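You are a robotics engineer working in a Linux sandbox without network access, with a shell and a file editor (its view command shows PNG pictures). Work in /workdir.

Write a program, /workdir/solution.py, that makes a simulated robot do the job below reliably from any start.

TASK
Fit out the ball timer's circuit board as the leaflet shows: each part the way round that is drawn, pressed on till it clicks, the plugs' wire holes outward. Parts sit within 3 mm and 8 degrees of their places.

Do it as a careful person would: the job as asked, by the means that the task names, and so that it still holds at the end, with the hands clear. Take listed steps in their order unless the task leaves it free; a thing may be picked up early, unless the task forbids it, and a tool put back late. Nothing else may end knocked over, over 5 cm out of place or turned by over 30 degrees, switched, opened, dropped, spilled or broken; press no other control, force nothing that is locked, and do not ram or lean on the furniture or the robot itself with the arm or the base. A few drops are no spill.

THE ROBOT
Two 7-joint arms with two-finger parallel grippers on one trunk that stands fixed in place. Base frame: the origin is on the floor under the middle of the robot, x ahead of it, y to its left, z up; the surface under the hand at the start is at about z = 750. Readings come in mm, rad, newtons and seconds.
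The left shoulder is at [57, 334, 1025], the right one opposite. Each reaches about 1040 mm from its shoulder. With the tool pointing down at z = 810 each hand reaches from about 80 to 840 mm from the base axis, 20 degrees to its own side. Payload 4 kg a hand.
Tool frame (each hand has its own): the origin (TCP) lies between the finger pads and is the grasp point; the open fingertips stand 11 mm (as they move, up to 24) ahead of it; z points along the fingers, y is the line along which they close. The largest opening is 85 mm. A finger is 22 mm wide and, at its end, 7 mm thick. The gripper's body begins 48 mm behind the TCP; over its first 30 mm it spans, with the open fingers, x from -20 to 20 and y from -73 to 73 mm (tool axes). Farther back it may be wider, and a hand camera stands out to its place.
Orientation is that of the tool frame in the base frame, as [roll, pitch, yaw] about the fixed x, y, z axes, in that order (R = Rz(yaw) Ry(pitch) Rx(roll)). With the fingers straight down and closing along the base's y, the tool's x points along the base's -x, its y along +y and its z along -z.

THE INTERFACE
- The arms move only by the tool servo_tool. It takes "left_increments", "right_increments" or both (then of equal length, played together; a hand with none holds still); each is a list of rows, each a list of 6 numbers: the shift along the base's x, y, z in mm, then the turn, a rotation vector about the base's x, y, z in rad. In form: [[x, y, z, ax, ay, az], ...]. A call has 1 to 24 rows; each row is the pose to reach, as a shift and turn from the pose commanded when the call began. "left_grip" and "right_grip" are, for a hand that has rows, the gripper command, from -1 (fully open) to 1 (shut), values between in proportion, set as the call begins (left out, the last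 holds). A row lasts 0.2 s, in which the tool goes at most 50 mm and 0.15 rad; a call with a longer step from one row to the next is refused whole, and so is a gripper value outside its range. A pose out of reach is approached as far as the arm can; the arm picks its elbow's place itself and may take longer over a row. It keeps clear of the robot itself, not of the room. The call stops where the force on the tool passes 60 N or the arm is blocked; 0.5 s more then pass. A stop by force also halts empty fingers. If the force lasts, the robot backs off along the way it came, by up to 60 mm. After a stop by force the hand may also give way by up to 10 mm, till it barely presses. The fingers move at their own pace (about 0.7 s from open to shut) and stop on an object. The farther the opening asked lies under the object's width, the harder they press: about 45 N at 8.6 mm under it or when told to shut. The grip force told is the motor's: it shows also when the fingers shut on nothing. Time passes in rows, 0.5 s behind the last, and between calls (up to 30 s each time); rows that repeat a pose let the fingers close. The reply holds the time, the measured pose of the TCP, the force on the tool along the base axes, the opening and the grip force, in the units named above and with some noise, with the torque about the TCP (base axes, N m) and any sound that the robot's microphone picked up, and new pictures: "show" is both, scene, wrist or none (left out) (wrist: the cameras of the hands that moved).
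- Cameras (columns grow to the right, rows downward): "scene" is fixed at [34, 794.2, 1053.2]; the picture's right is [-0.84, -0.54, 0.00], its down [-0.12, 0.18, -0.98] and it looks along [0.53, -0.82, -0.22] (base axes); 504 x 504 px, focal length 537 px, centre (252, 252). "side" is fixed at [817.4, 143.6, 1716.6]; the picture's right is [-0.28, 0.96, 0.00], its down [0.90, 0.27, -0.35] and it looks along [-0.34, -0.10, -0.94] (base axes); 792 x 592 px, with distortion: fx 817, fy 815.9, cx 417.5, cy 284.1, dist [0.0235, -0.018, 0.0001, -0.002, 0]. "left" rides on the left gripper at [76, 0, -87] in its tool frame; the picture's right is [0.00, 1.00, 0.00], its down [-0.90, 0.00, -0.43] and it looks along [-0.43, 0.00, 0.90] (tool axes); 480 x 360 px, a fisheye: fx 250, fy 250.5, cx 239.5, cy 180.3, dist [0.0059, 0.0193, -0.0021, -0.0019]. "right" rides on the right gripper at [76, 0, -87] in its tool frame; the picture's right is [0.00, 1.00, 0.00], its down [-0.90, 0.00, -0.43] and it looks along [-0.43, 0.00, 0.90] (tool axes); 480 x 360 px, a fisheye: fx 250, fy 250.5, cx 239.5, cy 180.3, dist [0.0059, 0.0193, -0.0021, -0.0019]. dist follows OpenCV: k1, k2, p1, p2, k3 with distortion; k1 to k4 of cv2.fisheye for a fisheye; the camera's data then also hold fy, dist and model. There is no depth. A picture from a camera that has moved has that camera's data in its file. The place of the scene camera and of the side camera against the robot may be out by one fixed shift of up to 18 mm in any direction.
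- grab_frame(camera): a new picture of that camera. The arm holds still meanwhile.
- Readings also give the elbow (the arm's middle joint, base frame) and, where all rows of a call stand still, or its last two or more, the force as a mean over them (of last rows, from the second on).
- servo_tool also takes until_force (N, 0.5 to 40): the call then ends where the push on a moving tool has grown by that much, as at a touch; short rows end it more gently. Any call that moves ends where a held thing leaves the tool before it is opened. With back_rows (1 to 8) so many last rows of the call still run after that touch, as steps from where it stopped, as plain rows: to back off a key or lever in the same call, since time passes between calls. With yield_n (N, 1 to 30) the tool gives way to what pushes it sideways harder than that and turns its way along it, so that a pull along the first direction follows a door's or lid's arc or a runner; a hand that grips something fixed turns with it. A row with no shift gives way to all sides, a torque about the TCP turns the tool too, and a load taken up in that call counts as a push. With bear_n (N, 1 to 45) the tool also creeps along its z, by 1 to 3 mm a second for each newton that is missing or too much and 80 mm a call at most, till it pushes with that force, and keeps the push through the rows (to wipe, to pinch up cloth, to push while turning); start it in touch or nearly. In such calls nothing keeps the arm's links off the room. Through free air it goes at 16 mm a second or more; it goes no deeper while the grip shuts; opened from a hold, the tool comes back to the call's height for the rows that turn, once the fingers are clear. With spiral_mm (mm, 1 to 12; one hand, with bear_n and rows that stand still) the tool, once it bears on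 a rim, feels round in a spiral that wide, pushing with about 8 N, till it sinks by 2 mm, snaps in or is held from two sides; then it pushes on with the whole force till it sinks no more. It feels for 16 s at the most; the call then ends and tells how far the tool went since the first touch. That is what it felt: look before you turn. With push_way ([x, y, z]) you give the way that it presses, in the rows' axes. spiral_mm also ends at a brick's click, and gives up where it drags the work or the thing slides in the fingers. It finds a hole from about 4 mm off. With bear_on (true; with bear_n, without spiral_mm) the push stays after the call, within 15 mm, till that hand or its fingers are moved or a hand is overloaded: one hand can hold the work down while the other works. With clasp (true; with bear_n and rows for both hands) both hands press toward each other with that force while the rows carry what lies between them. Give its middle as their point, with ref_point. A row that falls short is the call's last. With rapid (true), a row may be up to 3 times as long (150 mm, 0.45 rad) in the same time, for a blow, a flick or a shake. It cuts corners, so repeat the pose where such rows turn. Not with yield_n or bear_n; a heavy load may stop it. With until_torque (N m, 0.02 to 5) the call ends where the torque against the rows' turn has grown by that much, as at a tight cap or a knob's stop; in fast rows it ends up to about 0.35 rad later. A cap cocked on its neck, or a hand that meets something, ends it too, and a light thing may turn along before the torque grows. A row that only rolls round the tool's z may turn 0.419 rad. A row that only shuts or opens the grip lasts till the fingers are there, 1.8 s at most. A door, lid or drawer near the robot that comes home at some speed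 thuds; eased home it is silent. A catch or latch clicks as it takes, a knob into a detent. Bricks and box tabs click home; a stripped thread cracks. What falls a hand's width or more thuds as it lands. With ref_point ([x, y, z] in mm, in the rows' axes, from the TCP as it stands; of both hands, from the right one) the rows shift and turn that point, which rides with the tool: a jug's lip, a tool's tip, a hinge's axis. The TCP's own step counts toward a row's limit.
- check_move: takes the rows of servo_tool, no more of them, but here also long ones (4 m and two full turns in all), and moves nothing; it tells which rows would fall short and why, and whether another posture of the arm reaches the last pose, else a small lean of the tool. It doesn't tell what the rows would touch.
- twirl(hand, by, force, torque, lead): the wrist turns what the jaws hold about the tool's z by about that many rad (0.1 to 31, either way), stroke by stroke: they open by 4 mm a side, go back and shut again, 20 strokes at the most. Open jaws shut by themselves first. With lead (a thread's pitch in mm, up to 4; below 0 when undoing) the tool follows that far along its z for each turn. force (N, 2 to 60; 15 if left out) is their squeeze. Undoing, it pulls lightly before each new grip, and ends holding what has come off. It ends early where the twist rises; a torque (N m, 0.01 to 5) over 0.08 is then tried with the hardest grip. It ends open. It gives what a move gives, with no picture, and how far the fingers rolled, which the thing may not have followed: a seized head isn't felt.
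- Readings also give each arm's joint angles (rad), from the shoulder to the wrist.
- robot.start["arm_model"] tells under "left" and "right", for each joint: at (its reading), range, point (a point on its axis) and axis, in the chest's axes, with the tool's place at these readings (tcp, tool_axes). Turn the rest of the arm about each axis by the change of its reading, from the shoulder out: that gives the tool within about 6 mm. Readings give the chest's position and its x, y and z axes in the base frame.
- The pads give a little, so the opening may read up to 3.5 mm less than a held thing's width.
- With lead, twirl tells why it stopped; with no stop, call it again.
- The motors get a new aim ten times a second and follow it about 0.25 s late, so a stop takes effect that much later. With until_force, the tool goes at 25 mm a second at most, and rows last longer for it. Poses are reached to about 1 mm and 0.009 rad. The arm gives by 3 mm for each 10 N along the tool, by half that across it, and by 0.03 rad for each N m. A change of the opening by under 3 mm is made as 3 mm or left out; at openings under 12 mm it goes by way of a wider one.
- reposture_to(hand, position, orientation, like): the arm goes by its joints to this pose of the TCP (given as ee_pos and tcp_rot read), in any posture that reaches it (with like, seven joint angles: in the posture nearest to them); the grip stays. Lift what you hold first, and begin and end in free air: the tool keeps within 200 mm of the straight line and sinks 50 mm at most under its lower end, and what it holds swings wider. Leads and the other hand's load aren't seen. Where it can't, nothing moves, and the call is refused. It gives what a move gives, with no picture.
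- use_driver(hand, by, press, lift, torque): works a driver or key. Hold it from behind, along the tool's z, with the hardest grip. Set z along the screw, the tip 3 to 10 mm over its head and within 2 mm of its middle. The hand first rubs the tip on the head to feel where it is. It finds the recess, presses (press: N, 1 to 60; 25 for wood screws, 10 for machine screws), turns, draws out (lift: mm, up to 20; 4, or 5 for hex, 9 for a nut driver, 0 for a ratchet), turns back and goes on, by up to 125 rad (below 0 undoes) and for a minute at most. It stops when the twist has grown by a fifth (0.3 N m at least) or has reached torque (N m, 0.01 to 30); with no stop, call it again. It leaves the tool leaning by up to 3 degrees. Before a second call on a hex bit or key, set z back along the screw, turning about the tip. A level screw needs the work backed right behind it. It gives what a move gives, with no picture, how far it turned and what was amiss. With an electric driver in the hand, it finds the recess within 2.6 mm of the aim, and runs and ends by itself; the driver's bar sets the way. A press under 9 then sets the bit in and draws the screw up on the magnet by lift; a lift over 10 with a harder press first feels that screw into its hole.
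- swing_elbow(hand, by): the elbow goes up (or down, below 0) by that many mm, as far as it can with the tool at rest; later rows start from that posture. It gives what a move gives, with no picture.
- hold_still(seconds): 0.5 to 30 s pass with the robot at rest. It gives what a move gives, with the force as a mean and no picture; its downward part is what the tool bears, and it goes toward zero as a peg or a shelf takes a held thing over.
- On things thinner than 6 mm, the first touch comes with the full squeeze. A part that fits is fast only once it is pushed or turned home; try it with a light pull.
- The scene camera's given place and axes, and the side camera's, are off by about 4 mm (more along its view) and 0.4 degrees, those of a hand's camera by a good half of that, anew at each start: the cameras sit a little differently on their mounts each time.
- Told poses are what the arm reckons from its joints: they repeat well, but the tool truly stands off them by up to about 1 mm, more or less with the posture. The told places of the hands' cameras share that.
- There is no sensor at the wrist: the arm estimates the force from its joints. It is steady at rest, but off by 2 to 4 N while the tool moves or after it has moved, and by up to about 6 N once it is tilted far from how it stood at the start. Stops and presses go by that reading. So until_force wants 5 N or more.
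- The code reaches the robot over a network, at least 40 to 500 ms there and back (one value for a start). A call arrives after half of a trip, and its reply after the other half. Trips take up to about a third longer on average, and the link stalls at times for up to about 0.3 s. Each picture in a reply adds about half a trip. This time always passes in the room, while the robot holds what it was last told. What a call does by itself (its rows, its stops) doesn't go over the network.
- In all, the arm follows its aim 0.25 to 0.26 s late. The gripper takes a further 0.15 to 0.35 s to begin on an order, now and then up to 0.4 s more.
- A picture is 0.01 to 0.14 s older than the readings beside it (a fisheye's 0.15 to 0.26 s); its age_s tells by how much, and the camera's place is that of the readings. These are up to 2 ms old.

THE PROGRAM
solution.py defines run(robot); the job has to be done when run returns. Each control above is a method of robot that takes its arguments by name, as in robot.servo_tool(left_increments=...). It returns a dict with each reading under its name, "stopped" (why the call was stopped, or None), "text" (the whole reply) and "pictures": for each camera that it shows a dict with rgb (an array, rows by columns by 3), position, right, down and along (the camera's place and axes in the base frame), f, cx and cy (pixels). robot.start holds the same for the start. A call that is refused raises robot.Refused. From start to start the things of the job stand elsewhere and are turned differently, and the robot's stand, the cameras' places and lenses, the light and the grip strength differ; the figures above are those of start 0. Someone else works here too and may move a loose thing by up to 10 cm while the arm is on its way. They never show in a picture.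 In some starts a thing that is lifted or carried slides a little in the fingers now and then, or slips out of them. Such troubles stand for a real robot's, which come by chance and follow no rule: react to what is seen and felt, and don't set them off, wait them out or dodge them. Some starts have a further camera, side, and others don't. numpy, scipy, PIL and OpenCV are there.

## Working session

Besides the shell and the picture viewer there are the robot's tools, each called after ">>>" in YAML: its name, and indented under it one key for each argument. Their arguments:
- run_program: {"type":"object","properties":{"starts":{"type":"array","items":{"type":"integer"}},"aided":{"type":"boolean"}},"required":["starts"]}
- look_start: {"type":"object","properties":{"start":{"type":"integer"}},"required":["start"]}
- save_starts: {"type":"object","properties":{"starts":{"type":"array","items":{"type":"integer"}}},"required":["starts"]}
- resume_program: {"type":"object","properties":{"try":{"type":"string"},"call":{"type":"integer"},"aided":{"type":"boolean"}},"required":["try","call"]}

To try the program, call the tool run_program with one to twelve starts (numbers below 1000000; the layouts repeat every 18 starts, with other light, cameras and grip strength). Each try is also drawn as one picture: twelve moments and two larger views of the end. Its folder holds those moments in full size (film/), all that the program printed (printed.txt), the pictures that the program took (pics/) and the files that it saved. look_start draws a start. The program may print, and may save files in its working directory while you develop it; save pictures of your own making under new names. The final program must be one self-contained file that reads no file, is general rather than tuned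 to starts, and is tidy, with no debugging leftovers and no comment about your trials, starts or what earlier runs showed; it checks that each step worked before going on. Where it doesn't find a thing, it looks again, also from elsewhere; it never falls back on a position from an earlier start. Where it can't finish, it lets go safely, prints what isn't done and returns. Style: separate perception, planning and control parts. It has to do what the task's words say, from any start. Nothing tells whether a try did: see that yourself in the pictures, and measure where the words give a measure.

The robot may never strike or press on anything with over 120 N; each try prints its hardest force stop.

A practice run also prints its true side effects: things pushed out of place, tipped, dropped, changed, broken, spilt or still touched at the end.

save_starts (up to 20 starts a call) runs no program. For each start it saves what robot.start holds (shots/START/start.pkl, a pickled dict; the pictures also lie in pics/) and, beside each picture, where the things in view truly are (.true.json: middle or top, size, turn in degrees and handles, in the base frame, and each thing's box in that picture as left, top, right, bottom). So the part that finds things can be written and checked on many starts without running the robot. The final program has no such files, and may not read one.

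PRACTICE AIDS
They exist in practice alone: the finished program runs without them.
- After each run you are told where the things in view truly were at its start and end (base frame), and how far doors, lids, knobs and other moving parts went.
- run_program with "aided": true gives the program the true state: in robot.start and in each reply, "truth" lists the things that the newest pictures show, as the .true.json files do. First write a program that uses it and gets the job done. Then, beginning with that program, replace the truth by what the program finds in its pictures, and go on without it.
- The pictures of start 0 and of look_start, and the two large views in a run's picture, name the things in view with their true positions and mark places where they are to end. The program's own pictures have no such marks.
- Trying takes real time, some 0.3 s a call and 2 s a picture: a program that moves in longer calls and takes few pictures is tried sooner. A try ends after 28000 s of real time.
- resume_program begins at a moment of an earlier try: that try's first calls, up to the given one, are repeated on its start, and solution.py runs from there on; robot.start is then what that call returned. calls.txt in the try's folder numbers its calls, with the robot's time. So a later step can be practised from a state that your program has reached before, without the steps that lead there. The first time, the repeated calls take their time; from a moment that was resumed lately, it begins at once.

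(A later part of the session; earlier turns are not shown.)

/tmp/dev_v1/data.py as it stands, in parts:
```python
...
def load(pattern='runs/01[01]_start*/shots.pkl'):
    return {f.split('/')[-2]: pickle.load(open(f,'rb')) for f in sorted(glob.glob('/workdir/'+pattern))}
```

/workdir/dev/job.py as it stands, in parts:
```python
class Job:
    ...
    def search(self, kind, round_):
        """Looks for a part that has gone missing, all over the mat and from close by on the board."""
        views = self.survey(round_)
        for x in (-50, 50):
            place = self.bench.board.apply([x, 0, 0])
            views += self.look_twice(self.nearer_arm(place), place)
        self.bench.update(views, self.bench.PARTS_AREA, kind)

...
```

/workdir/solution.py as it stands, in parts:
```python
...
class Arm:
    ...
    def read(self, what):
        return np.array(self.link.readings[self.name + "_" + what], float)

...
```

```bash
cd /workdir/runs; awk '($1<=75) || ($1>=220 && $1<=330) || $1>=1060' 014_start48/log.txt | cut -c1-260
```

```text
32    board 0.56 yaw 90.1 err [-0.0 1.5 1.1]
32    board 0.69 yaw -89.8 err [-0.1 1.9 0.6]
59    board 0.81 yaw -90.1 err [0.1 0.7 1.2]
74    board 0.99 yaw -90.0 err [0.8 -0.1 0.4]
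74   loose #8 displ0.44 contr0.45 speed0.95 relay0.65 relay0.65 red l0.85 termi0.64 white0.83 buzze0.73 yello0.75 green0.55 green0.48
74 == DISPLAY
220 == FEED
237   ident #18 n2 q 0.73 m 61 err [-0.2 1.1 -0.6] t0/0 y0
237   plan c93 R seat lean 20>20 w19+16 cost 0.8 cover 0.66
246    pick #19 q 0.74 moved [0.0 -0.4 0.0]
260    STOP c102 servo_tool stopped in row 18 (right hand): the held thing left the tool; the commanded pose is now the measured one
260    DROPPED at [755 -15.9 829]
271   loose #21 relay0.80[777 -59 763] relay0.65[745 -270 765]
271   NOT THERE [758 -15.7 766] 1.00
286   loose #23 relay0.77[777 -58 763] relay0.65[745 -270 765]
286   ident #23 n2 q 0.81 m 0 err [-0.5 1.6 -0.6] t180/180 y0
286   ident #23 n2 q 0.80 m 0 err [-0.5 1.4 -0.6] t180/180 y0
303   ident #24 n3 q 0.82 m 0 err [-0.8 1.4 -0.6] t180/180 y0
325   ident #25 n4 q 0.82 m 0 err [-0.8 1.4 -0.6] t180/180 y0
325   ident #25 n4 q 0.82 m 0 err [-0.8 1.4 -0.6] t180/180 y0
325   plan c126 R stage lean 50>-40 w15+12 cost 2.0 cover 0.34
1062 == GATE A
1072   ident #72 n2 q 0.67 m 75 err [1.3 -0.2 -0.1] t0/0 y2
1072   plan c460 L seat lean 20>20 w15+16 cost 0.8 cover 0.63
1085    pick #73 q 0.72 moved [0.0 0.0 0.0]
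1100    board 0.89 yaw -90.0 err [0.4 0.2 0.4]
1100    seat #74 q 0.46 moved [0.2 0.0 0.1] was err [0.4 0.6 -0.7] t0/2 y0
1109    home True z [4.5 2.5 -1.5] xy [-0.5 0.4]
1114 == GATE B
1114   SEARCH
1150    board 0.64 yaw -90.2 err [-0.3 0.6 1.4]
1191   loose #84 termi0.59[704 40.4 798] termi0.43[601 -293 755]
1209   loose #86 termi0.76[765 -18.3 802] termi0.43[601 -293 755]
1209   NOT THERE [704 40.4 798] 0.59
1224   loose #88 termi0.63[750 -17.5 782] termi0.43[601 -293 755]
1224   ident #88 n2 q 0.62 m 0 err [-21.6 0.5 -2.1] t90/0 y-88
1224   ident #88 n2 q 0.62 m 0 err [-21.3 0.3 -2.1] t90/0 y92
1239   ident #89 n3 q 0.64 m 0 err [-22.1 0.5 -7.1] t92/0 y-179
1239   ident #89 n3 q 0.61 m 0 err [-22.3 -1.0 -7.1] t92/0 y178
1261   ident #90 n4 q 0.46 m 0 err [-21.8 0.3 -2.1] t90/0 y94
1261   plan c533 R stage lean -10>-10 w16+8 cost 2.9 cover 0.72
1292    pick #91 q 0.56 moved [3.3 -5.3 -0.6]
1292    PICK FAILED gap 85.2
1306   loose #93 termi0.59[706 -14.8 783] termi0.43[601 -293 755]
1306   NOT THERE [749 -17.7 782] 0.46
1323   loose #95 termi0.53[740 46.9 789] termi0.43[601 -293 755]
1323   NOT THERE [706 -14.8 783] 0.59
1339   loose #97 termi0.59[768 -2.8 800] termi0.43[601 -293 755]
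1339   NOT THERE [740 46.9 789] 0.53
1354   loose #99 termi0.65[710 41.8 804] termi0.43[601 -293 755]
1354   NOT THERE [768 -2.8 800] 0.59
1366   loose #101 termi0.63[764 -3.5 802] termi0.43[601 -293 755]
1366   NOT THERE [710 41.8 804] 0.65
1380   loose #103 termi0.66[710 41.8 806] termi0.43[601 -293 755]
1380   NOT THERE [764 -3.5 802] 0.63
1390   loose #105 termi0.63[763 -3.5 802] termi0.43[601 -293 755]
1390   NOT THERE [710 41.8 806] 0.66
1404   loose #107 termi0.66[709 41.8 804] termi0.43[601 -293 755]
1404   NOT THERE [763 -3.5 802] 0.63
1415   loose #109 termi0.63[764 -4.3 800] termi0.43[601 -293 755]
1415   NOT THERE [709 41.8 804] 0.66
1429   loose #111 termi0.65[710 41.8 806] termi0.43[601 -293 755]
1429   NOT THERE [764 -4.3 800] 0.63
1439   loose #113 termi0.63[763 -3.5 800] termi0.43[601 -293 755]
1439   NOT THERE [710 41.8 806] 0.65
1439 FAILED GATE B
1439 == GATE B
1454   NOT THERE [763 -3.5 800] 0.63
1465   loose #117 termi0.34[600 -295 762]
1465   ident #117 n2 q 0.48 m 1 err [-0.7 0.8 -0.1] t90/90 y0
1481   ident #118 n3 q 0.58 m 8 err [-0.9 1.1 -0.6] t90/90 y0
1498   ident #119 n4 q 0.39 m 1 err [-0.7 1.1 -0.6] t90/90 y0
1510   ident #120 n5 q 0.42 m 12 err [-0.7 0.8 -0.6] t90/90 y0
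1526   ident #121 n6 q 0.42 m 6 err [-0.9 1.1 -0.6] t90/90 y0
1526   plan c634 R stage lean -30>41 w15+16 cost 1.5 cover 0.57
1543    pick #122 q 0.55 moved [0.3 -0.2 -0.2]
1574    touch -1.6 gap 14.8
1587   loose #124 termi0.74[605 -14.3 765]
1587   ident #124 n2 q 0.76 m 59 err [-0.9 1.0 0.6] t0/0 y0
1587   plan c659 R seat lean 10>10 w15+16 cost 0.6 cover 0.68
1595    pick #125 q 0.79 moved [0.2 -0.1 0.0]
1608    board 0.83 yaw -89.9 err [-0.7 0.6 -0.1]
1608    seat #126 q 0.42 moved [-4.9 0.0 -3.4] was err [-0.3 0.6 -0.2] t0/1 y-0
1618    home False z [5.7 5.6] xy 
1627    home True z [4.7 2.6 -1.0] xy [-0.8 0.4]
1639 end real 2287 pics 127 [74 -0.3 -88] [77 -2.5 -89]
```

```bash
cd /workdir/runs; python3 - <<'E'
import re,glob,collections
rows=collections.defaultdict(list)
for f in sorted(glob.glob('014*/log.txt')):
    lab=None
    for l in open(f):
        if '==' in l: lab=l.split('== ')[1].strip()
        if 'seat lean' in l: lean=re.search(r'lean \S+>(\S+)',l)[1]; n=0
        if 'home' in l:
            n+=1
            if n==1: rows[lab].append(f"{f[9:11]} L{lean} {l.split('home ')[1][0]}"+re.search(r'z (\[.*?\])',l)[1])
for k,v in rows.items(): print(f'{k:10}',' | '.join(v))
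E
head -c 600 014_start44/calls.txt; sed -n 432,445p 014_start44/calls.txt | cut -c1-200
```

```text
DISPLAY    38 L10 T[5.0 2.6 -1.2] | 41 L20 T[6.1 4.3 -0.8] | 44 L30 T[4.3 2.0 -1.9] | 48 L10 T[4.9 2.8 -1.0]
CONTROLLER 38 L-0 T[4.1 1.3 -3.1] | 41 L20 T[4.9 3.2 -2.3] | 44 L20 T[4.2 2.4 -1.3] | 48 L10 T[2.9 0.9 -3.8]
FEED       38 L0 T[3.7 1.3 -2.2] | 41 L-20 T[3.3 0.7 -2.5] | 44 L20 T[3.3 2.4 -2.5] | 48 L20 T[5.8 3.6 -2.1]
LIFT       38 L-0 T[5.0 2.3 -0.9] | 41 L10 T[3.5 1.2 -2.2] | 44 L-10 T[3.8 2.2 -1.9] | 48 L-20 F[7.7 7.7]
RED        38 L-0 T[3.7 -2.0] | 41 L-20 T[2.4 -3.0] | 44 L20 T[2.8 -2.9] | 48 L20 T[2.8 -2.2]
GREEN      38 L-0 T[3.3 -2.2] | 41 L20 T[3.3 -2.2] | 44 L20 F[6.2 1.5 -0.8] | 44 L20 T[4.9 1.4 -2.7] | 48 L10 T[3.3 -1.9]
SPEED      38 L0 T[5.2 2.7 -4.3] | 41 L10 T[6.9 4.6 1.1] | 44 L10 F[4.9 2.4 -0.3] | 44 L10 T[4.3 2.0 -2.0] | 48 L10 T[4.3 1.9 -4.2]
BUZZER     38 L20 T[4.4 1.5 -3.9] | 41 L-10 T[4.3 1.7 -3.5] | 44 L10 T[4.0 1.8 -2.1] | 48 L10 T[6.2 3.1 -3.0]
YELLOW     38 L-0 T[4.9 -0.4] | 41 L-0 T[4.3 1.6 -1.8] | 44 L-10 T[4.8 -0.8] | 48 L0 T[6.3 1.4]
WHITE      38 L-0 T[4.0 -1.0] | 41 L0 T[5.2 -0.6] | 44 L-20 T[4.7 -0.9] | 48 L-10 T[4.0 -1.1]
GATE A     38 L0 T[4.6 2.3 -1.2] | 41 L20 T[3.8 1.6 -2.1] | 44 L20 T[5.2 3.2 -0.7] | 48 L20 T[4.5 2.5 -1.5]
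GATE B     38 L0 T[4.5 2.5 -1.1] | 41 L10 T[4.6 2.4 -1.5] | 44 L-10 T[5.7 3.6 0.0] | 48 L10 F[5.7 5.6]
1 4.8 s servo_tool
2 9.7 s servo_tool
3 11.7 s servo_tool
4 16.6 s servo_tool
5 21.6 s servo_tool
6 22.6 s servo_tool
7 22.8 s grab_frame
8 26.9 s servo_tool
9 27.0 s grab_frame
10 29.2 s servo_tool
11 29.4 s grab_frame
12 31.6 s servo_tool
13 31.7 s grab_frame
14 36.1 s servo_tool
15 40.6 s servo_tool
16 40.8 s grab_frame
17 43.0 s servo_tool
18 43.1 s grab_frame
19 45.5 s servo_tool
20 45.6 s grab_frame
21 50.6 s servo_tool
22 51.8 s servo_tool
23 51.9 s grab_frame
24 69.6 s servo_tool
25 70.6 s servo_tool
26 70.8 s grab_frame
27 73.4 s servo_tool
28 74.6 s servo_tool
29 74.7 s grab_frame
30432 880.5 s servo_tool
433 881.5 s servo_tool
434 883.6 s servo_tool
435 884.7 s servo_tool
436 885.7 s servo_tool
437 886.8 s servo_tool
438 888.2 s servo_tool
439 889.7 s servo_tool
440 890.7 s servo_tool
441 893.4 s servo_tool
442 894.4 s servo_tool
443 895.4 s servo_tool
444 896.5 s servo_tool
445 898.1 s servo_tool
```

```bash
cd /workdir; cat > dev/x3.py <<'E'
import numpy as np
np.set_printoptions(suppress=True, precision=1)
NAME='speed knob'
def show(tag,r):
    T={t['name']:t for t in r['truth']}
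    k=T.get(NAME); b=T.get('timer circuit board')
    print(tag, 't%.1f'%r['t'], 'tcp',np.array(r['right_ee_pos']),'F',np.array(r['right_wrist_force']),'gap',r['right_finger_gap'],r['right_grip_force'], k and (k['centre'],k['tilt']), b and (b['centre'],b['yaw']), [l for l in r['text'].splitlines() if 'heard' in l or 'bear' in l or 'push' in l])
def run(robot):
    show('start',robot.start)
    for f in (8,19,36,36,45,45):
        r=robot.servo_tool(right_increments=[[0.]*6]*2,bear_n=f,push_way=[0,0,-1]); show(f,r)
    r=robot.hold_still(seconds=0.5); show('still',r)
E
cp dev/x3.py solution.py
```

```text
(no output)
```

>>> resume_program:
  try: "014_start44"
  call: 434
  aided: true

```text
start 44: the program ran to its end; ended at 891 s after 7 calls; force stops 0; side effects: timer base is still touched; timer knob is still touched; picture: runs/015_start44/film.png
truly, at the start (base frame, mm): display module middle [735.0, 78.0, 765.0], turned 55.0 degrees; controller module middle [640.0, -401.0, 764.0], turned 101.0 degrees; relay middle [672.0, -165.0, 765.0], turned -101.0 degrees; relay middle [696.0, -98.0, 765.0], turned -30.0 degrees; red lamp middle [732.0, 282.0, 756.0], turned -17.0 degrees; green lamp middle [684.0, -247.0, 763.0], turned 6.0 degrees; buzzer middle [788.0, 277.0, 756.0], turned 63.0 degrees; speed knob middle [650.0, 32.0, 765.0], turned -100.0 degrees; yellow button cap middle [654.0, -121.0, 762.0], turned 28.0 degrees; white button cap middle [678.0, 223.0, 762.0], turned -154.0 degrees; terminal plug middle [709.0, -410.0, 764.0], turned 96.0 degrees; terminal plug middle [762.0, -401.0, 764.0], turned -109.0 degrees; grey work board middle [740.0, -90.0, 753.0], turned -90.0 degrees; timer circuit board middle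 [790.0, -90.0, 770.0], turned -90.0 degrees
truly, at the end (base frame, mm): display module middle [828.0, -38.0, 786.0], turned -90.0 degrees; controller module middle [790.0, -37.0, 784.0], turned -90.0 degrees; relay middle [828.0, -130.0, 785.0], turned -91.0 degrees; relay middle [792.0, -130.0, 785.0], turned -90.0 degrees; red lamp middle [828.0, -92.0, 787.0], turned 139.0 degrees; green lamp middle [792.0, -92.0, 787.0], turned 138.0 degrees; buzzer middle [788.0, 277.0, 756.0], turned 63.0 degrees; speed knob middle [757.0, -91.0, 787.0], turned -74.0 degrees; yellow button cap middle [655.0, -121.0, 762.0], turned 28.0 degrees; white button cap middle [679.0, 223.0, 762.0], turned -154.0 degrees; terminal plug middle [710.0, -410.0, 764.0], turned 96.0 degrees; terminal plug middle [763.0, -401.0, 764.0], turned -109.0 degrees; timer circuit board middle [792.0, -89.0, 770.0], turned -90.0 degrees; grey work board middle [741.0, -90.0, 753.0], turned -90.0 degrees; ball timer leaflet middle [972.0, -120.0, 883.0], turned -90.0 degrees; carrying handle middle [1027.0, 242.0, 793.0], turned to 0.0 degrees (shut 0.0, open 90.0)
truly, parts that move: ctrl key slides from 0 (shut) to 2 (open) mm: -0 at the start, -0 to -0 on the way, -0 at the end; fn key slides from 0 (shut) to 2 (open) mm: -0 at the start, -0 to -0 on the way, -0 at the end; alt key slides from 0 (shut) to 2 (open) mm: -0 at the start, -0 to -0 on the way, -0 at the end; left shift key slides from 0 (shut) to 2 (open) mm: -0 at the start, -0 to -0 on the way, -0 at the end; carrying handle turns from 0 (shut) to 90 (open) degrees: 0 at the start, 0 to 0 on the way, 0 at the end
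start t883.6 tcp [758.8 -91.7 811.7] F [2.5 0.9 1.8] gap 20.0 27.6 ([755.0, -92.0, 793.0], 0) ([791.0, -90.0, 770.0], -90.0) []
8 t884.7 tcp [758.7 -92.1 810.2] F [1.1 0.  5.2] gap 20.0 28.1 ([755.0, -92.0, 791.0], 0) ([792.0, -90.0, 770.0], -90.0) []
19 t885.8 tcp [758.9 -91.9 807.7] F [-2.7 -1.3 12.7] gap 20.0 27.9 ([755.0, -92.0, 789.0], 1) ([792.0, -90.0, 770.0], -90.0) []
36 t886.8 tcp [760.7 -91.8 804.7] F [-4.1 -2.4 21.9] gap 19.5 27.7 ([756.0, -92.0, 788.0], 11) ([792.0, -90.0, 770.0], -90.0) []
36 t887.9 tcp [762.2 -92.3 800.7] F [-6.5 -3.8 27.7] gap 19.2 28.0 ([756.0, -92.0, 788.0], 15) ([792.0, -90.0, 770.0], -90.0) []
45 t888.9 tcp [762.2 -92.3 800.7] F [-12.9  -6.1  39.7] gap 19.2 27.4 ([756.0, -92.0, 787.0], 15) ([792.0, -90.0, 770.0], -90.0) []
45 t889.9 tcp [762.3 -92.2 800.7] F [-15.3  -7.   44.2] gap 19.2 27.9 ([757.0, -92.0, 787.0], 15) ([792.0, -90.0, 770.0], -90.0) []
still t891.1 tcp [762.4 -92.2 800.7] F [-15.1  -6.9  44.2] gap 19.2 28.0 ([757.0, -91.0, 787.0], 15) ([792.0, -90.0, 770.0], -90.0) []
```

```bash
cd /workdir; cat > dev/x3.py <<'E'
import numpy as np
from scipy.spatial.transform import Rotation
np.set_printoptions(suppress=True, precision=2)
NAME='speed knob'
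def show(tag,r):
    T={t['name']:t for t in r['truth']}
    k=T.get(NAME); b=T.get('timer circuit board')
    print(tag, 't%.1f'%r['t'], 'tcp',np.array(r['right_ee_pos']),'z',Rotation.from_euler('xyz',r['right_tcp_rot']).as_matrix()[:,2],'F',np.array(r['right_wrist_force']), k and (k['centre'],k['tilt']), [l for l in r['text'].splitlines() if 'heard' in l or 'bear' in l or 'push' in l])
def run(robot):
    show('start',robot.start)
    r=robot.servo_tool(right_increments=[[0,0,10*k,0,0,0] for k in range(1,9)]+[[0,0,80,0,0,0]]); show('up',r)
    r=robot.servo_tool(right_increments=[[0.]*6]*2,bear_n=8,push_way=[0,0,-1]); show('air',r)
    r=robot.servo_tool(right_increments=[[0,0,10*k,0,0,0] for k in range(1,4)]+[[0,0,30,0,0,0]]); show('up',r)
    r=robot.servo_tool(right_increments=[[0.]*6]*2,bear_n=8); show('air plain',r)
    print(r['text'])
E
cp dev/x3.py solution.py
```

```text
(no output)
```

>>> resume_program:
  try: "014_start44"
  call: 434
  aided: true

```text
start 44: the program ran to its end; ended at 890 s after 4 calls; force stops 0; side effects: timer knob is still touched; picture: runs/016_start44/film.png
truly, at the start (base frame, mm): display module middle [735.0, 78.0, 765.0], turned 55.0 degrees; controller module middle [640.0, -401.0, 764.0], turned 101.0 degrees; relay middle [672.0, -165.0, 765.0], turned -101.0 degrees; relay middle [696.0, -98.0, 765.0], turned -30.0 degrees; red lamp middle [732.0, 282.0, 756.0], turned -17.0 degrees; green lamp middle [684.0, -247.0, 763.0], turned 6.0 degrees; buzzer middle [788.0, 277.0, 756.0], turned 63.0 degrees; speed knob middle [650.0, 32.0, 765.0], turned -100.0 degrees; yellow button cap middle [654.0, -121.0, 762.0], turned 28.0 degrees; white button cap middle [678.0, 223.0, 762.0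], turned -154.0 degrees; terminal plug middle [709.0, -410.0, 764.0], turned 96.0 degrees; terminal plug middle [762.0, -401.0, 764.0], turned -109.0 degrees; grey work board middle [740.0, -90.0, 753.0], turned -90.0 degrees; timer circuit board middle [790.0, -90.0, 770.0], turned -90.0 degrees
truly, at the end (base frame, mm): display module middle [828.0, -38.0, 786.0], turned -90.0 degrees; controller module middle [790.0, -37.0, 784.0], turned -90.0 degrees; relay middle [827.0, -130.0, 785.0], turned -91.0 degrees; relay middle [791.0, -130.0, 785.0], turned -90.0 degrees; red lamp middle [828.0, -92.0, 787.0], turned 139.0 degrees; green lamp middle [792.0, -92.0, 787.0], turned 138.0 degrees; buzzer middle [788.0, 277.0, 756.0], turned 63.0 degrees; speed knob middle [755.0, -92.0, 894.0], turned -62.0 degrees; yellow button cap middle [655.0, -121.0, 762.0], turned 28.0 degrees; white button cap middle [679.0, 223.0, 762.0], turned -154.0 degrees; terminal plug middle [710.0, -410.0, 764.0], turned 96.0 degrees; terminal plug middle [763.0, -401.0, 764.0], turned -109.0 degrees; timer circuit board middle [791.0, -90.0, 770.0], turned -90.0 degrees; grey work board middle [741.0, -90.0, 753.0], turned -90.0 degrees; ball timer leaflet middle [972.0, -120.0, 883.0], turned -90.0 degrees; carrying handle middle [1027.0, 242.0, 793.0], turned to 0.0 degrees (shut 0.0, open 90.0)
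truly, parts that move: carrying handle turns from 0 (shut) to 90 (open) degrees: 0 at the start, 0 to 0 on the way, 0 at the end
start t883.6 tcp [758.8 -91.7 811.7] z [ 0.17 -0.   -0.99] F [2.5 0.9 1.8] ([755.0, -92.0, 793.0], 0) []
up t886.1 tcp [758.1 -91.7 891.6] z [ 0.17 -0.   -0.99] F [0.  1.1 2. ] ([754.0, -91.0, 873.0], 0) []
air t887.2 tcp [758.6 -91.8 887.9] z [ 0.17 -0.   -0.99] F [-0.3  1.1  2. ] ([755.0, -91.0, 869.0], 0) []
up t888.6 tcp [758.  -92.1 917.4] z [ 0.17 -0.01 -0.99] F [0.5 0.3 1.3] ([754.0, -92.0, 899.0], 0) []
air plain t889.6 tcp [759.2 -91.8 912.9] z [ 0.17 -0.01 -0.99] F [0.6 0.5 2.3] ([755.0, -92.0, 894.0], 0) []
t: 889.6
left_ee_pos: [330.1, 539.1, 1059.8]
left_tcp_rot: [-3.141, -0.002, 0.005]
left_wrist_force: [0.4, 0.7, -0.9]
left_mean force: [0.45, 0.71, -0.9]
left_ft_torque: [-0.05, -0.07, 0.07]
left_finger_gap: 85.3
left_grip_force: 0.1
left_joint angles: [-0.892, 0.094, -0.251, 1.719, 0.023, 1.33, 0.63]
left_elbow: [80.3, 363.1, 1444.0]
right_ee_pos: [759.2, -91.8, 912.9]
right_tcp_rot: [3.136, -0.173, 0.0]
right_wrist_force: [0.6, 0.5, 2.3]
right_mean force: [0.66, 0.58, 1.99]
right_ft_torque: [-0.1, 0.17, 0.04]
right_finger_gap: 20.0
right_grip_force: 28.1
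right_joint angles: [0.314, 1.108, -0.19, 0.461, 0.241, 1.424, -0.405]
right_elbow: [418.7, -219.1, 1214.0]
right joints allow a turn about the tool's z of: [2.793, -3.491]
chest position: [0.1, -0.2, 1024.9]
chest axes: [[1.0, 0.0, 0.0], [0.0, 1.0, 0.0], [0.0, 0.0, 1.0]]
```

```bash
cd /workdir; python3 - <<'E'
s=open('dev/x3.py').read()
s=s[:s.index('def run')]+'''def run(robot):
    r=robot.servo_tool(right_increments=[[-5*k,0,10*k,0,-0.04*k,0] for k in range(1,9)]+[[-40,0,80,0,-0.32,0]]); show('up',r)
    r=robot.servo_tool(right_increments=[[0.]*6]*12,bear_n=12,push_way=[0,0,-1]); show('air',r)
    r=robot.servo_tool(right_increments=[[0,0,10*k,0,0,0] for k in range(1,6)]+[[0,0,50,0,0,0]]); show('up',r)
    r=robot.servo_tool(right_increments=[[0.]*6]*12,bear_n=12); show('air plain',r)
'''
open('dev/x3.py','w').write(s)
E
cp dev/x3.py solution.py
```

```text
(no output)
```

>>> resume_program:
  try: "014_start44"
  call: 434

```text
start 44: the program crashed; ended at 886 s after 1 calls; force stops 0; side effects: timer knob is still touched; picture: runs/017_start44/film.png
truly, at the start (base frame, mm): display module middle [735.0, 78.0, 765.0], turned 55.0 degrees; controller module middle [640.0, -401.0, 764.0], turned 101.0 degrees; relay middle [672.0, -165.0, 765.0], turned -101.0 degrees; relay middle [696.0, -98.0, 765.0], turned -30.0 degrees; red lamp middle [732.0, 282.0, 756.0], turned -17.0 degrees; green lamp middle [684.0, -247.0, 763.0], turned 6.0 degrees; buzzer middle [788.0, 277.0, 756.0], turned 63.0 degrees; speed knob middle [650.0, 32.0, 765.0], turned -100.0 degrees; yellow button cap middle [654.0, -121.0, 762.0], turned 28.0 degrees; white button cap middle [678.0, 223.0, 762.0], turned -154.0 degrees; terminal plug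 middle [709.0, -410.0, 764.0], turned 96.0 degrees; terminal plug middle [762.0, -401.0, 764.0], turned -109.0 degrees; grey work board middle [740.0, -90.0, 753.0], turned -90.0 degrees; timer circuit board middle [790.0, -90.0, 770.0], turned -90.0 degrees
truly, at the end (base frame, mm): display module middle [828.0, -38.0, 786.0], turned -90.0 degrees; controller module middle [790.0, -37.0, 784.0], turned -90.0 degrees; relay middle [827.0, -130.0, 785.0], turned -91.0 degrees; relay middle [791.0, -130.0, 785.0], turned -90.0 degrees; red lamp middle [828.0, -92.0, 787.0], turned 139.0 degrees; green lamp middle [792.0, -92.0, 787.0], turned 138.0 degrees; buzzer middle [788.0, 277.0, 756.0], turned 63.0 degrees; speed knob middle [720.0, -91.0, 873.0], turned -62.0 degrees; yellow button cap middle [655.0, -121.0, 762.0], turned 28.0 degrees; white button cap middle [679.0, 223.0, 762.0], turned -154.0 degrees; terminal plug middle [710.0, -410.0, 764.0], turned 96.0 degrees; terminal plug middle [763.0, -401.0, 764.0], turned -109.0 degrees; grey work board middle [741.0, -90.0, 753.0], turned -90.0 degrees; timer circuit board middle [791.0, -90.0, 770.0], turned -90.0 degrees; ball timer leaflet middle [972.0, -120.0, 883.0], turned -90.0 degrees
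truly, parts that move: carrying handle turns from 0 (shut) to 90 (open) degrees: 0 at the start, 0 to 0 on the way, 0 at the end
Traceback (most recent call last):
  File "solution.py", line 10, in run
    r=robot.servo_tool(right_increments=[[-5*k,0,10*k,0,-0.04*k,0] for k in range(1,9)]+[[-40,0,80,0,-0.32,0]]); show('up',r)
                                                                                                                 ~~~~^^^^^^^^
  File "solution.py", line 6, in show
    T={t['name']:t for t in r['truth']}
                            ~^^^^^^^^^
KeyError: 'truth'
```

>>> resume_program:
  try: "014_start44"
  call: 434
  aided: true

```text
start 44: the program ran to its end; ended at 894 s after 4 calls; force stops 0; side effects: timer knob is still touched; picture: runs/018_start44/film.png
truly, at the start (base frame, mm): display module middle [735.0, 78.0, 765.0], turned 55.0 degrees; controller module middle [640.0, -401.0, 764.0], turned 101.0 degrees; relay middle [672.0, -165.0, 765.0], turned -101.0 degrees; relay middle [696.0, -98.0, 765.0], turned -30.0 degrees; red lamp middle [732.0, 282.0, 756.0], turned -17.0 degrees; green lamp middle [684.0, -247.0, 763.0], turned 6.0 degrees; buzzer middle [788.0, 277.0, 756.0], turned 63.0 degrees; speed knob middle [650.0, 32.0, 765.0], turned -100.0 degrees; yellow button cap middle [654.0, -121.0, 762.0], turned 28.0 degrees; white button cap middle [678.0, 223.0, 762.0], turned -154.0 degrees; terminal plug middle [709.0, -410.0, 764.0], turned 96.0 degrees; terminal plug middle [762.0, -401.0, 764.0], turned -109.0 degrees; grey work board middle [740.0, -90.0, 753.0], turned -90.0 degrees; timer circuit board middle [790.0, -90.0, 770.0], turned -90.0 degrees
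truly, at the end (base frame, mm): display module middle [828.0, -38.0, 786.0], turned -90.0 degrees; controller module middle [790.0, -37.0, 784.0], turned -90.0 degrees; relay middle [827.0, -130.0, 785.0], turned -91.0 degrees; relay middle [791.0, -130.0, 785.0], turned -90.0 degrees; red lamp middle [828.0, -92.0, 787.0], turned 139.0 degrees; green lamp middle [792.0, -92.0, 787.0], turned 138.0 degrees; buzzer middle [788.0, 277.0, 756.0], turned 63.0 degrees; speed knob middle [742.0, -91.0, 844.0], turned -62.0 degrees; yellow button cap middle [655.0, -121.0, 762.0], turned 28.0 degrees; white button cap middle [679.0, 223.0, 762.0], turned -154.0 degrees; terminal plug middle [710.0, -410.0, 764.0], turned 96.0 degrees; terminal plug middle [763.0, -401.0, 764.0], turned -109.0 degrees; grey work board middle [741.0, -90.0, 753.0], turned -90.0 degrees; timer circuit board middle [791.0, -90.0, 770.0], turned -90.0 degrees; ball timer leaflet middle [972.0, -120.0, 883.0], turned -90.0 degrees; carrying handle middle [1027.0, 242.0, 793.0], turned to 0.0 degrees (shut 0.0, open 90.0)
truly, parts that move: carrying handle turns from 0 (shut) to 90 (open) degrees: 0 at the start, 0 to 0 on the way, 0 at the end
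up t886.1 tcp [718.1 -92.  891.7] z [ 0.47  0.   -0.88] F [0.3 2.4 1.7] ([720.0, -92.0, 873.0], 18) []
air t889.2 tcp [717.9 -91.9 852.7] z [ 0.47  0.   -0.88] F [-0.5  2.7  1.5] ([720.0, -91.0, 834.0], 18) []
up t891.0 tcp [717.6 -91.5 902.9] z [ 0.47  0.   -0.88] F [0.7 2.8 0.5] ([720.0, -91.0, 884.0], 18) []
air plain t894.0 tcp [740.5 -91.7 862.9] z [ 0.47  0.   -0.88] F [0.6 2.4 2. ] ([742.0, -91.0, 844.0], 18) []
```

```bash
cd /workdir; python3 - <<'E'
s=open('dev/x3.py').read()
s=s[:s.index('def run')]+'''S=[[0.]*6]
def run(robot):
    show('start',robot.start)
    for f in (6,10,14):
        r=robot.servo_tool(right_increments=S*6,bear_n=f,push_way=[0,0,-1]); show(f,r)
    r=robot.servo_tool(right_increments=S*6,bear_n=2,push_way=[0,0,-1]); show('relax',r)
    r=robot.servo_tool(right_increments=S,right_grip=1-2*27/85); show('open',r)
    r=robot.servo_tool(right_increments=[[-2*k,0,10*k,0,0,0] for k in range(1,4)]+[[-8,0,30,0,0.173*0.8,0]]+[[-4,0,30,0,0.173,0]]*2); show('up',r)
    r=robot.servo_tool(right_increments=S,right_grip=1); show('shut',r)
    r=robot.servo_tool(right_increments=[[0,0,-3*k,0,0,0] for k in range(1,12)],until_force=5); show('touch',r)
    for f in (12,16,20,24,28,32,36):
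        r=robot.servo_tool(right_increments=S*6,bear_n=f,push_way=[0,0,-1]); show(f,r)
    r=robot.servo_tool(right_increments=[[0,0,10*k,0,0,0] for k in range(1,4)]); show('up',r)
'''
open('dev/x3.py','w').write(s)
E
cp dev/x3.py solution.py; python3 - <<'E'
import pickle,glob
for f in sorted(glob.glob('/workdir/runs/01[0-4]*/shots.pkl')):
    S=pickle.load(open(f,'rb'))
    g=[s['read'][s['hand']+'_grip_force'] for s in S if s['tag']=='seat']
    print(f[14:25], min(g,default=0), max(g,default=0), end=' | ')
E
```

```text
010_start19 0 0 | 010_start26 0 0 | 011_start20 0 0 | 011_start21 0 0 | 011_start23 0 0 | 011_start24 0 0 | 011_start25 0 0 | 011_start30 0 0 | 011_start32 0 0 | 011_start33 0 0 | 012_start0/ 44.4 45.4 | 012_start1/ 38.0 39.6 | 013_start22 33.9 35.2 | 013_start39 36.2 37.3 | 014_start38 24.7 25.2 | 014_start41 29.0 30.4 | 014_start44 0.0 28.2 | 014_start48 26.2 27.2 | 
```

>>> resume_program:
  try: "014_start44"
  call: 434
  aided: true

```text
start 44: the program ran to its end; ended at 913 s after 16 calls; force stops 0; side effects: timer knob is still touched; picture: runs/019_start44/film.png
truly, at the start (base frame, mm): display module middle [735.0, 78.0, 765.0], turned 55.0 degrees; controller module middle [640.0, -401.0, 764.0], turned 101.0 degrees; relay middle [672.0, -165.0, 765.0], turned -101.0 degrees; relay middle [696.0, -98.0, 765.0], turned -30.0 degrees; red lamp middle [732.0, 282.0, 756.0], turned -17.0 degrees; green lamp middle [684.0, -247.0, 763.0], turned 6.0 degrees; buzzer middle [788.0, 277.0, 756.0], turned 63.0 degrees; speed knob middle [650.0, 32.0, 765.0], turned -100.0 degrees; yellow button cap middle [654.0, -121.0, 762.0], turned 28.0 degrees; white button cap middle [678.0, 223.0, 762.0], turned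 -154.0 degrees; terminal plug middle [709.0, -410.0, 764.0], turned 96.0 degrees; terminal plug middle [762.0, -401.0, 764.0], turned -109.0 degrees; grey work board middle [740.0, -90.0, 753.0], turned -90.0 degrees; timer circuit board middle [790.0, -90.0, 770.0], turned -90.0 degrees
truly, at the end (base frame, mm): display module middle [828.0, -37.0, 786.0], turned -90.0 degrees; controller module middle [790.0, -37.0, 784.0], turned -90.0 degrees; relay middle [828.0, -129.0, 785.0], turned -91.0 degrees; relay middle [792.0, -129.0, 785.0], turned -90.0 degrees; red lamp middle [828.0, -91.0, 787.0], turned 139.0 degrees; green lamp middle [792.0, -91.0, 787.0], turned 138.0 degrees; buzzer middle [788.0, 277.0, 756.0], turned 63.0 degrees; speed knob middle [755.0, -91.0, 786.0], turned -64.0 degrees; yellow button cap middle [656.0, -121.0, 762.0], turned 28.0 degrees; white button cap middle [680.0, 223.0, 762.0], turned -154.0 degrees; terminal plug middle [711.0, -410.0, 764.0], turned 96.0 degrees; terminal plug middle [764.0, -401.0, 764.0], turned -109.0 degrees; grey work board middle [742.0, -90.0, 753.0], turned -90.0 degrees; timer circuit board middle [792.0, -89.0, 770.0], turned -90.0 degrees; ball timer leaflet middle [972.0, -120.0, 883.0], turned -90.0 degrees; carrying handle middle [1027.0, 242.0, 793.0], turned to 0.0 degrees (shut 0.0, open 90.0)
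truly, parts that move: carrying handle turns from 0 (shut) to 90 (open) degrees: 0 at the start, 0 to 0 on the way, 0 at the end
start t883.6 tcp [758.8 -91.7 811.7] z [ 0.17 -0.   -0.99] F [2.5 0.9 1.8] ([755.0, -92.0, 793.0], 0) []
6 t885.5 tcp [758.7 -92.1 809.8] z [ 0.17 -0.   -0.99] F [0.5 0.2 5.6] ([755.0, -92.0, 791.0], 0) []
10 t887.4 tcp [758.7 -92.  809. ] z [ 0.17 -0.   -0.99] F [-1.9 -0.7 10.3] ([755.0, -92.0, 790.0], 0) []
14 t889.2 tcp [759.1 -91.8 807.2] z [ 0.17 -0.   -0.98] F [-3.3 -1.3 13.6] ([755.0, -92.0, 789.0], 2) []
relax t891.1 tcp [759.2 -91.7 807.1] z [ 0.17 -0.01 -0.99] F [ 3.1 -1.1  2.1] ([755.0, -92.0, 789.0], 3) []
open t892.6 tcp [758.6 -91.6 807.2] z [ 0.17  0.   -0.99] F [1.6 1.2 0.8] ([755.0, -92.0, 789.0], 1) []
up t894.5 tcp [751.7 -92.1 837.1] z [ 0.02  0.   -1.  ] F [1.4 1.  1.6] ([755.0, -92.0, 789.0], 1) []
shut t896.0 tcp [751.6 -92.3 837.2] z [ 0.02  0.   -1.  ] F [1.3 1.  1.5] ([755.0, -92.0, 789.0], 1) []
touch t898.3 tcp [751.2 -92.1 822.3] z [ 0.02  0.   -1.  ] F [0.7 0.1 0.6] ([755.0, -92.0, 789.0], 2) []
12 t900.1 tcp [750.7 -91.9 821.8] z [ 0.02  0.   -1.  ] F [-4.2 -1.1 12.4] ([755.0, -92.0, 789.0], 0) []
16 t902.0 tcp [750.9 -91.8 818.6] z [ 0.02  0.   -1.  ] F [-6.4 -0.8 13.2] ([755.0, -92.0, 786.0], 0) ['heard: snap']
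20 t903.8 tcp [750.9 -91.7 818.5] z [ 0.03  0.   -1.  ] F [-9.2 -2.2 20.5] ([755.0, -91.0, 786.0], 1) []
24 t905.7 tcp [750.8 -91.7 818.4] z [ 0.03  0.   -1.  ] F [-8.9 -2.1 24.5] ([755.0, -91.0, 785.0], 1) []
28 t907.5 tcp [750.9 -91.6 818.4] z [ 0.03  0.01 -1.  ] F [-10.8  -2.9  28.1] ([755.0, -91.0, 785.0], 1) []
32 t909.4 tcp [751.1 -91.5 818.3] z [ 0.03  0.01 -1.  ] F [-12.4  -3.5  31.5] ([755.0, -91.0, 785.0], 1) []
36 t911.3 tcp [751.2 -91.5 818.3] z [ 0.03  0.01 -1.  ] F [-14.9  -3.5  36.2] ([755.0, -91.0, 785.0], 1) []
up t912.5 tcp [751.4 -91.6 818.7] z [ 0.02  0.   -1.  ] F [0.  1.  2.6] ([755.0, -91.0, 786.0], 0) []
```

```bash
cd /workdir; python3 - <<'E'
s=open('dev/x3.py').read()
s=s[:s.index('def run')].replace("if 'heard' in l or 'bear' in l or 'push' in l])","if 'heard' in l or 'bear' in l or 'push' in l], r.get('stopped'))")+'''S=[[0.]*6]
def run(robot):
    show('start',robot.start)
    for f in (8,12,16,20,25,30,36):
        r=robot.servo_tool(right_increments=S*6,bear_n=f,push_way=[0,0,-1],yield_n=1.5); show(f,r)
    r=robot.hold_still(seconds=1); show('still',r)
    r=robot.servo_tool(right_increments=S*3); show('rest',r)
    r=robot.servo_tool(right_increments=S,right_grip=1-2*27/85); show('open',r)
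    r=robot.servo_tool(right_increments=[[0,0,10*k,0,0,0] for k in range(1,4)]); show('up',r)
    r=robot.servo_tool(right_increments=[[-4,0,0,0,0.1,0],[-4,0,0,0,0.173,0]],right_grip=1); show('shut',r)
    r=robot.servo_tool(right_increments=[[0,0,-3*k,0,0,0] for k in range(1,12)],until_force=5); show('touch',r)
    r=robot.servo_tool(right_increments=S*10,bear_n=30,push_way=[0,0,-1]); show(30,r)
    r=robot.hold_still(seconds=1); show('still',r)
    r=robot.servo_tool(right_increments=[[0,0,10*k,0,0,0] for k in range(1,4)]); show('up',r)
    r=robot.servo_tool(right_increments=[[0,0,10*k,0,0,0] for k in range(1,4)]); show('up',r)
'''
open('dev/x3.py','w').write(s)
E
cp dev/x3.py solution.py
```

```text
(no output)
```

>>> resume_program:
  try: "014_start44"
  call: 434
  aided: true

```text
start 44: the program ran to its end; ended at 912 s after 17 calls; force stops 0; side effects: timer knob is still touched; picture: runs/020_start44/film.png
truly, at the start (base frame, mm): display module middle [735.0, 78.0, 765.0], turned 55.0 degrees; controller module middle [640.0, -401.0, 764.0], turned 101.0 degrees; relay middle [672.0, -165.0, 765.0], turned -101.0 degrees; relay middle [696.0, -98.0, 765.0], turned -30.0 degrees; red lamp middle [732.0, 282.0, 756.0], turned -17.0 degrees; green lamp middle [684.0, -247.0, 763.0], turned 6.0 degrees; buzzer middle [788.0, 277.0, 756.0], turned 63.0 degrees; speed knob middle [650.0, 32.0, 765.0], turned -100.0 degrees; yellow button cap middle [654.0, -121.0, 762.0], turned 28.0 degrees; white button cap middle [678.0, 223.0, 762.0], turned -154.0 degrees; terminal plug middle [709.0, -410.0, 764.0], turned 96.0 degrees; terminal plug middle [762.0, -401.0, 764.0], turned -109.0 degrees; grey work board middle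 [740.0, -90.0, 753.0], turned -90.0 degrees; timer circuit board middle [790.0, -90.0, 770.0], turned -90.0 degrees
truly, at the end (base frame, mm): display module middle [822.0, -38.0, 786.0], turned -91.0 degrees; controller module middle [784.0, -37.0, 784.0], turned -90.0 degrees; relay middle [822.0, -130.0, 785.0], turned -91.0 degrees; relay middle [786.0, -130.0, 785.0], turned -90.0 degrees; red lamp middle [822.0, -92.0, 787.0], turned 139.0 degrees; green lamp middle [786.0, -92.0, 787.0], turned 138.0 degrees; buzzer middle [788.0, 277.0, 756.0], turned 63.0 degrees; speed knob middle [754.0, -93.0, 824.0], turned -63.0 degrees; yellow button cap middle [655.0, -121.0, 762.0], turned 28.0 degrees; white button cap middle [679.0, 223.0, 762.0], turned -154.0 degrees; terminal plug middle [710.0, -410.0, 764.0], turned 96.0 degrees; terminal plug middle [763.0, -401.0, 764.0], turned -109.0 degrees; timer circuit board middle [786.0, -90.0, 770.0], turned -90.0 degrees; grey work board middle [741.0, -90.0, 753.0], turned -90.0 degrees; ball timer leaflet middle [972.0, -120.0, 883.0], turned -90.0 degrees; carrying handle middle [1027.0, 242.0, 793.0], turned to 0.0 degrees (shut 0.0, open 90.0)
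truly, parts that move: carrying handle turns from 0 (shut) to 90 (open) degrees: 0 at the start, 0 to 0 on the way, 0 at the end
start t883.6 tcp [758.8 -91.7 811.7] z [ 0.17 -0.   -0.99] F [2.5 0.9 1.8] ([755.0, -92.0, 793.0], 0) [] stopped in row 7 (right hand): the force on the tool changed by as much as was asked; the commanded pose now lies on the row's line, as far along as the tool got
8 t885.5 tcp [758.7 -92.2 809.5] z [ 0.17  0.   -0.99] F [1.4 0.6 7.1] ([755.0, -92.0, 791.0], 1) [] None
12 t887.4 tcp [758.7 -92.  808.7] z [ 0.17  0.   -0.98] F [ 0.5  0.  11.8] ([755.0, -92.0, 790.0], 1) [] None
16 t889.2 tcp [758.7 -92.1 807.2] z [ 0.18  0.   -0.98] F [ 0.7  0.1 14.5] ([755.0, -92.0, 788.0], 0) [] None
20 t891.1 tcp [758.5 -92.1 802.8] z [ 0.19  0.   -0.98] F [ 0.  -0.4 18.7] ([755.0, -92.0, 786.0], 0) ['heard: snap'] None
25 t892.9 tcp [758.9 -92.  801. ] z [ 0.19  0.   -0.98] F [ 0.5  0.3 24.2] ([755.0, -92.0, 785.0], 0) [] None
30 t894.7 tcp [758.8 -92.  801. ] z [ 0.19  0.   -0.98] F [-1.1 -0.3 29.4] ([755.0, -92.0, 785.0], 0) [] None
36 t896.5 tcp [758.7 -92.  801. ] z [ 0.19  0.   -0.98] F [-0.6 -0.2 35.1] ([755.0, -92.0, 785.0], 0) [] None
still t898.2 tcp [758.8 -92.  801. ] z [ 0.19  0.   -0.98] F [-0.6 -0.3 35. ] ([755.0, -92.0, 785.0], 0) [] None
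rest t899.4 tcp [758.8 -92.  801. ] z [ 0.19  0.   -0.98] F [-0.5 -0.3 34.8] ([755.0, -92.0, 785.0], 0) [] None
open t901.5 tcp [758.7 -92.1 800.8] z [ 0.19  0.   -0.98] F [1.  0.6 2.3] ([755.0, -92.0, 786.0], 0) [] None
up t902.8 tcp [751.2 -95.2 800.3] z [ 0.17 -0.   -0.99] F [1.3 0.3 5. ] ([755.0, -92.0, 786.0], 0) [] None
shut t904.0 tcp [747.3 -92.4 800.7] z [ 0.  0. -1.] F [2.7 3.1 5.2] ([754.0, -92.0, 786.0], 2) [] None
touch t905.3 tcp [747.3 -92.4 800.6] z [ 0.  0. -1.] F [0.6 0.4 3. ] ([754.0, -92.0, 786.0], 2) [] stopped in row 3 (right hand): the force on the tool changed by as much as was asked; the commanded pose now lies on the row's line, as far along as the tool got
30 t907.9 tcp [747.6 -92.4 799.3] z [ 0.01  0.   -1.  ] F [-12.4  -4.1  29.7] ([754.0, -92.0, 786.0], 1) [] None
still t909.5 tcp [747.7 -92.4 799.3] z [ 0.01  0.   -1.  ] F [-11.8  -3.9  29.5] ([755.0, -92.0, 786.0], 1) [] None
up t910.8 tcp [746.5 -93.2 803.3] z [-0. -0. -1.] F [ 2.4  0.6 -4.4] ([753.0, -93.0, 789.0], 2) [] None
up t912.2 tcp [747.2 -93.1 838. ] z [ 0.  0. -1.] F [0.8 0.8 0.3] ([754.0, -93.0, 824.0], 1) ['heard: pop'] None
```

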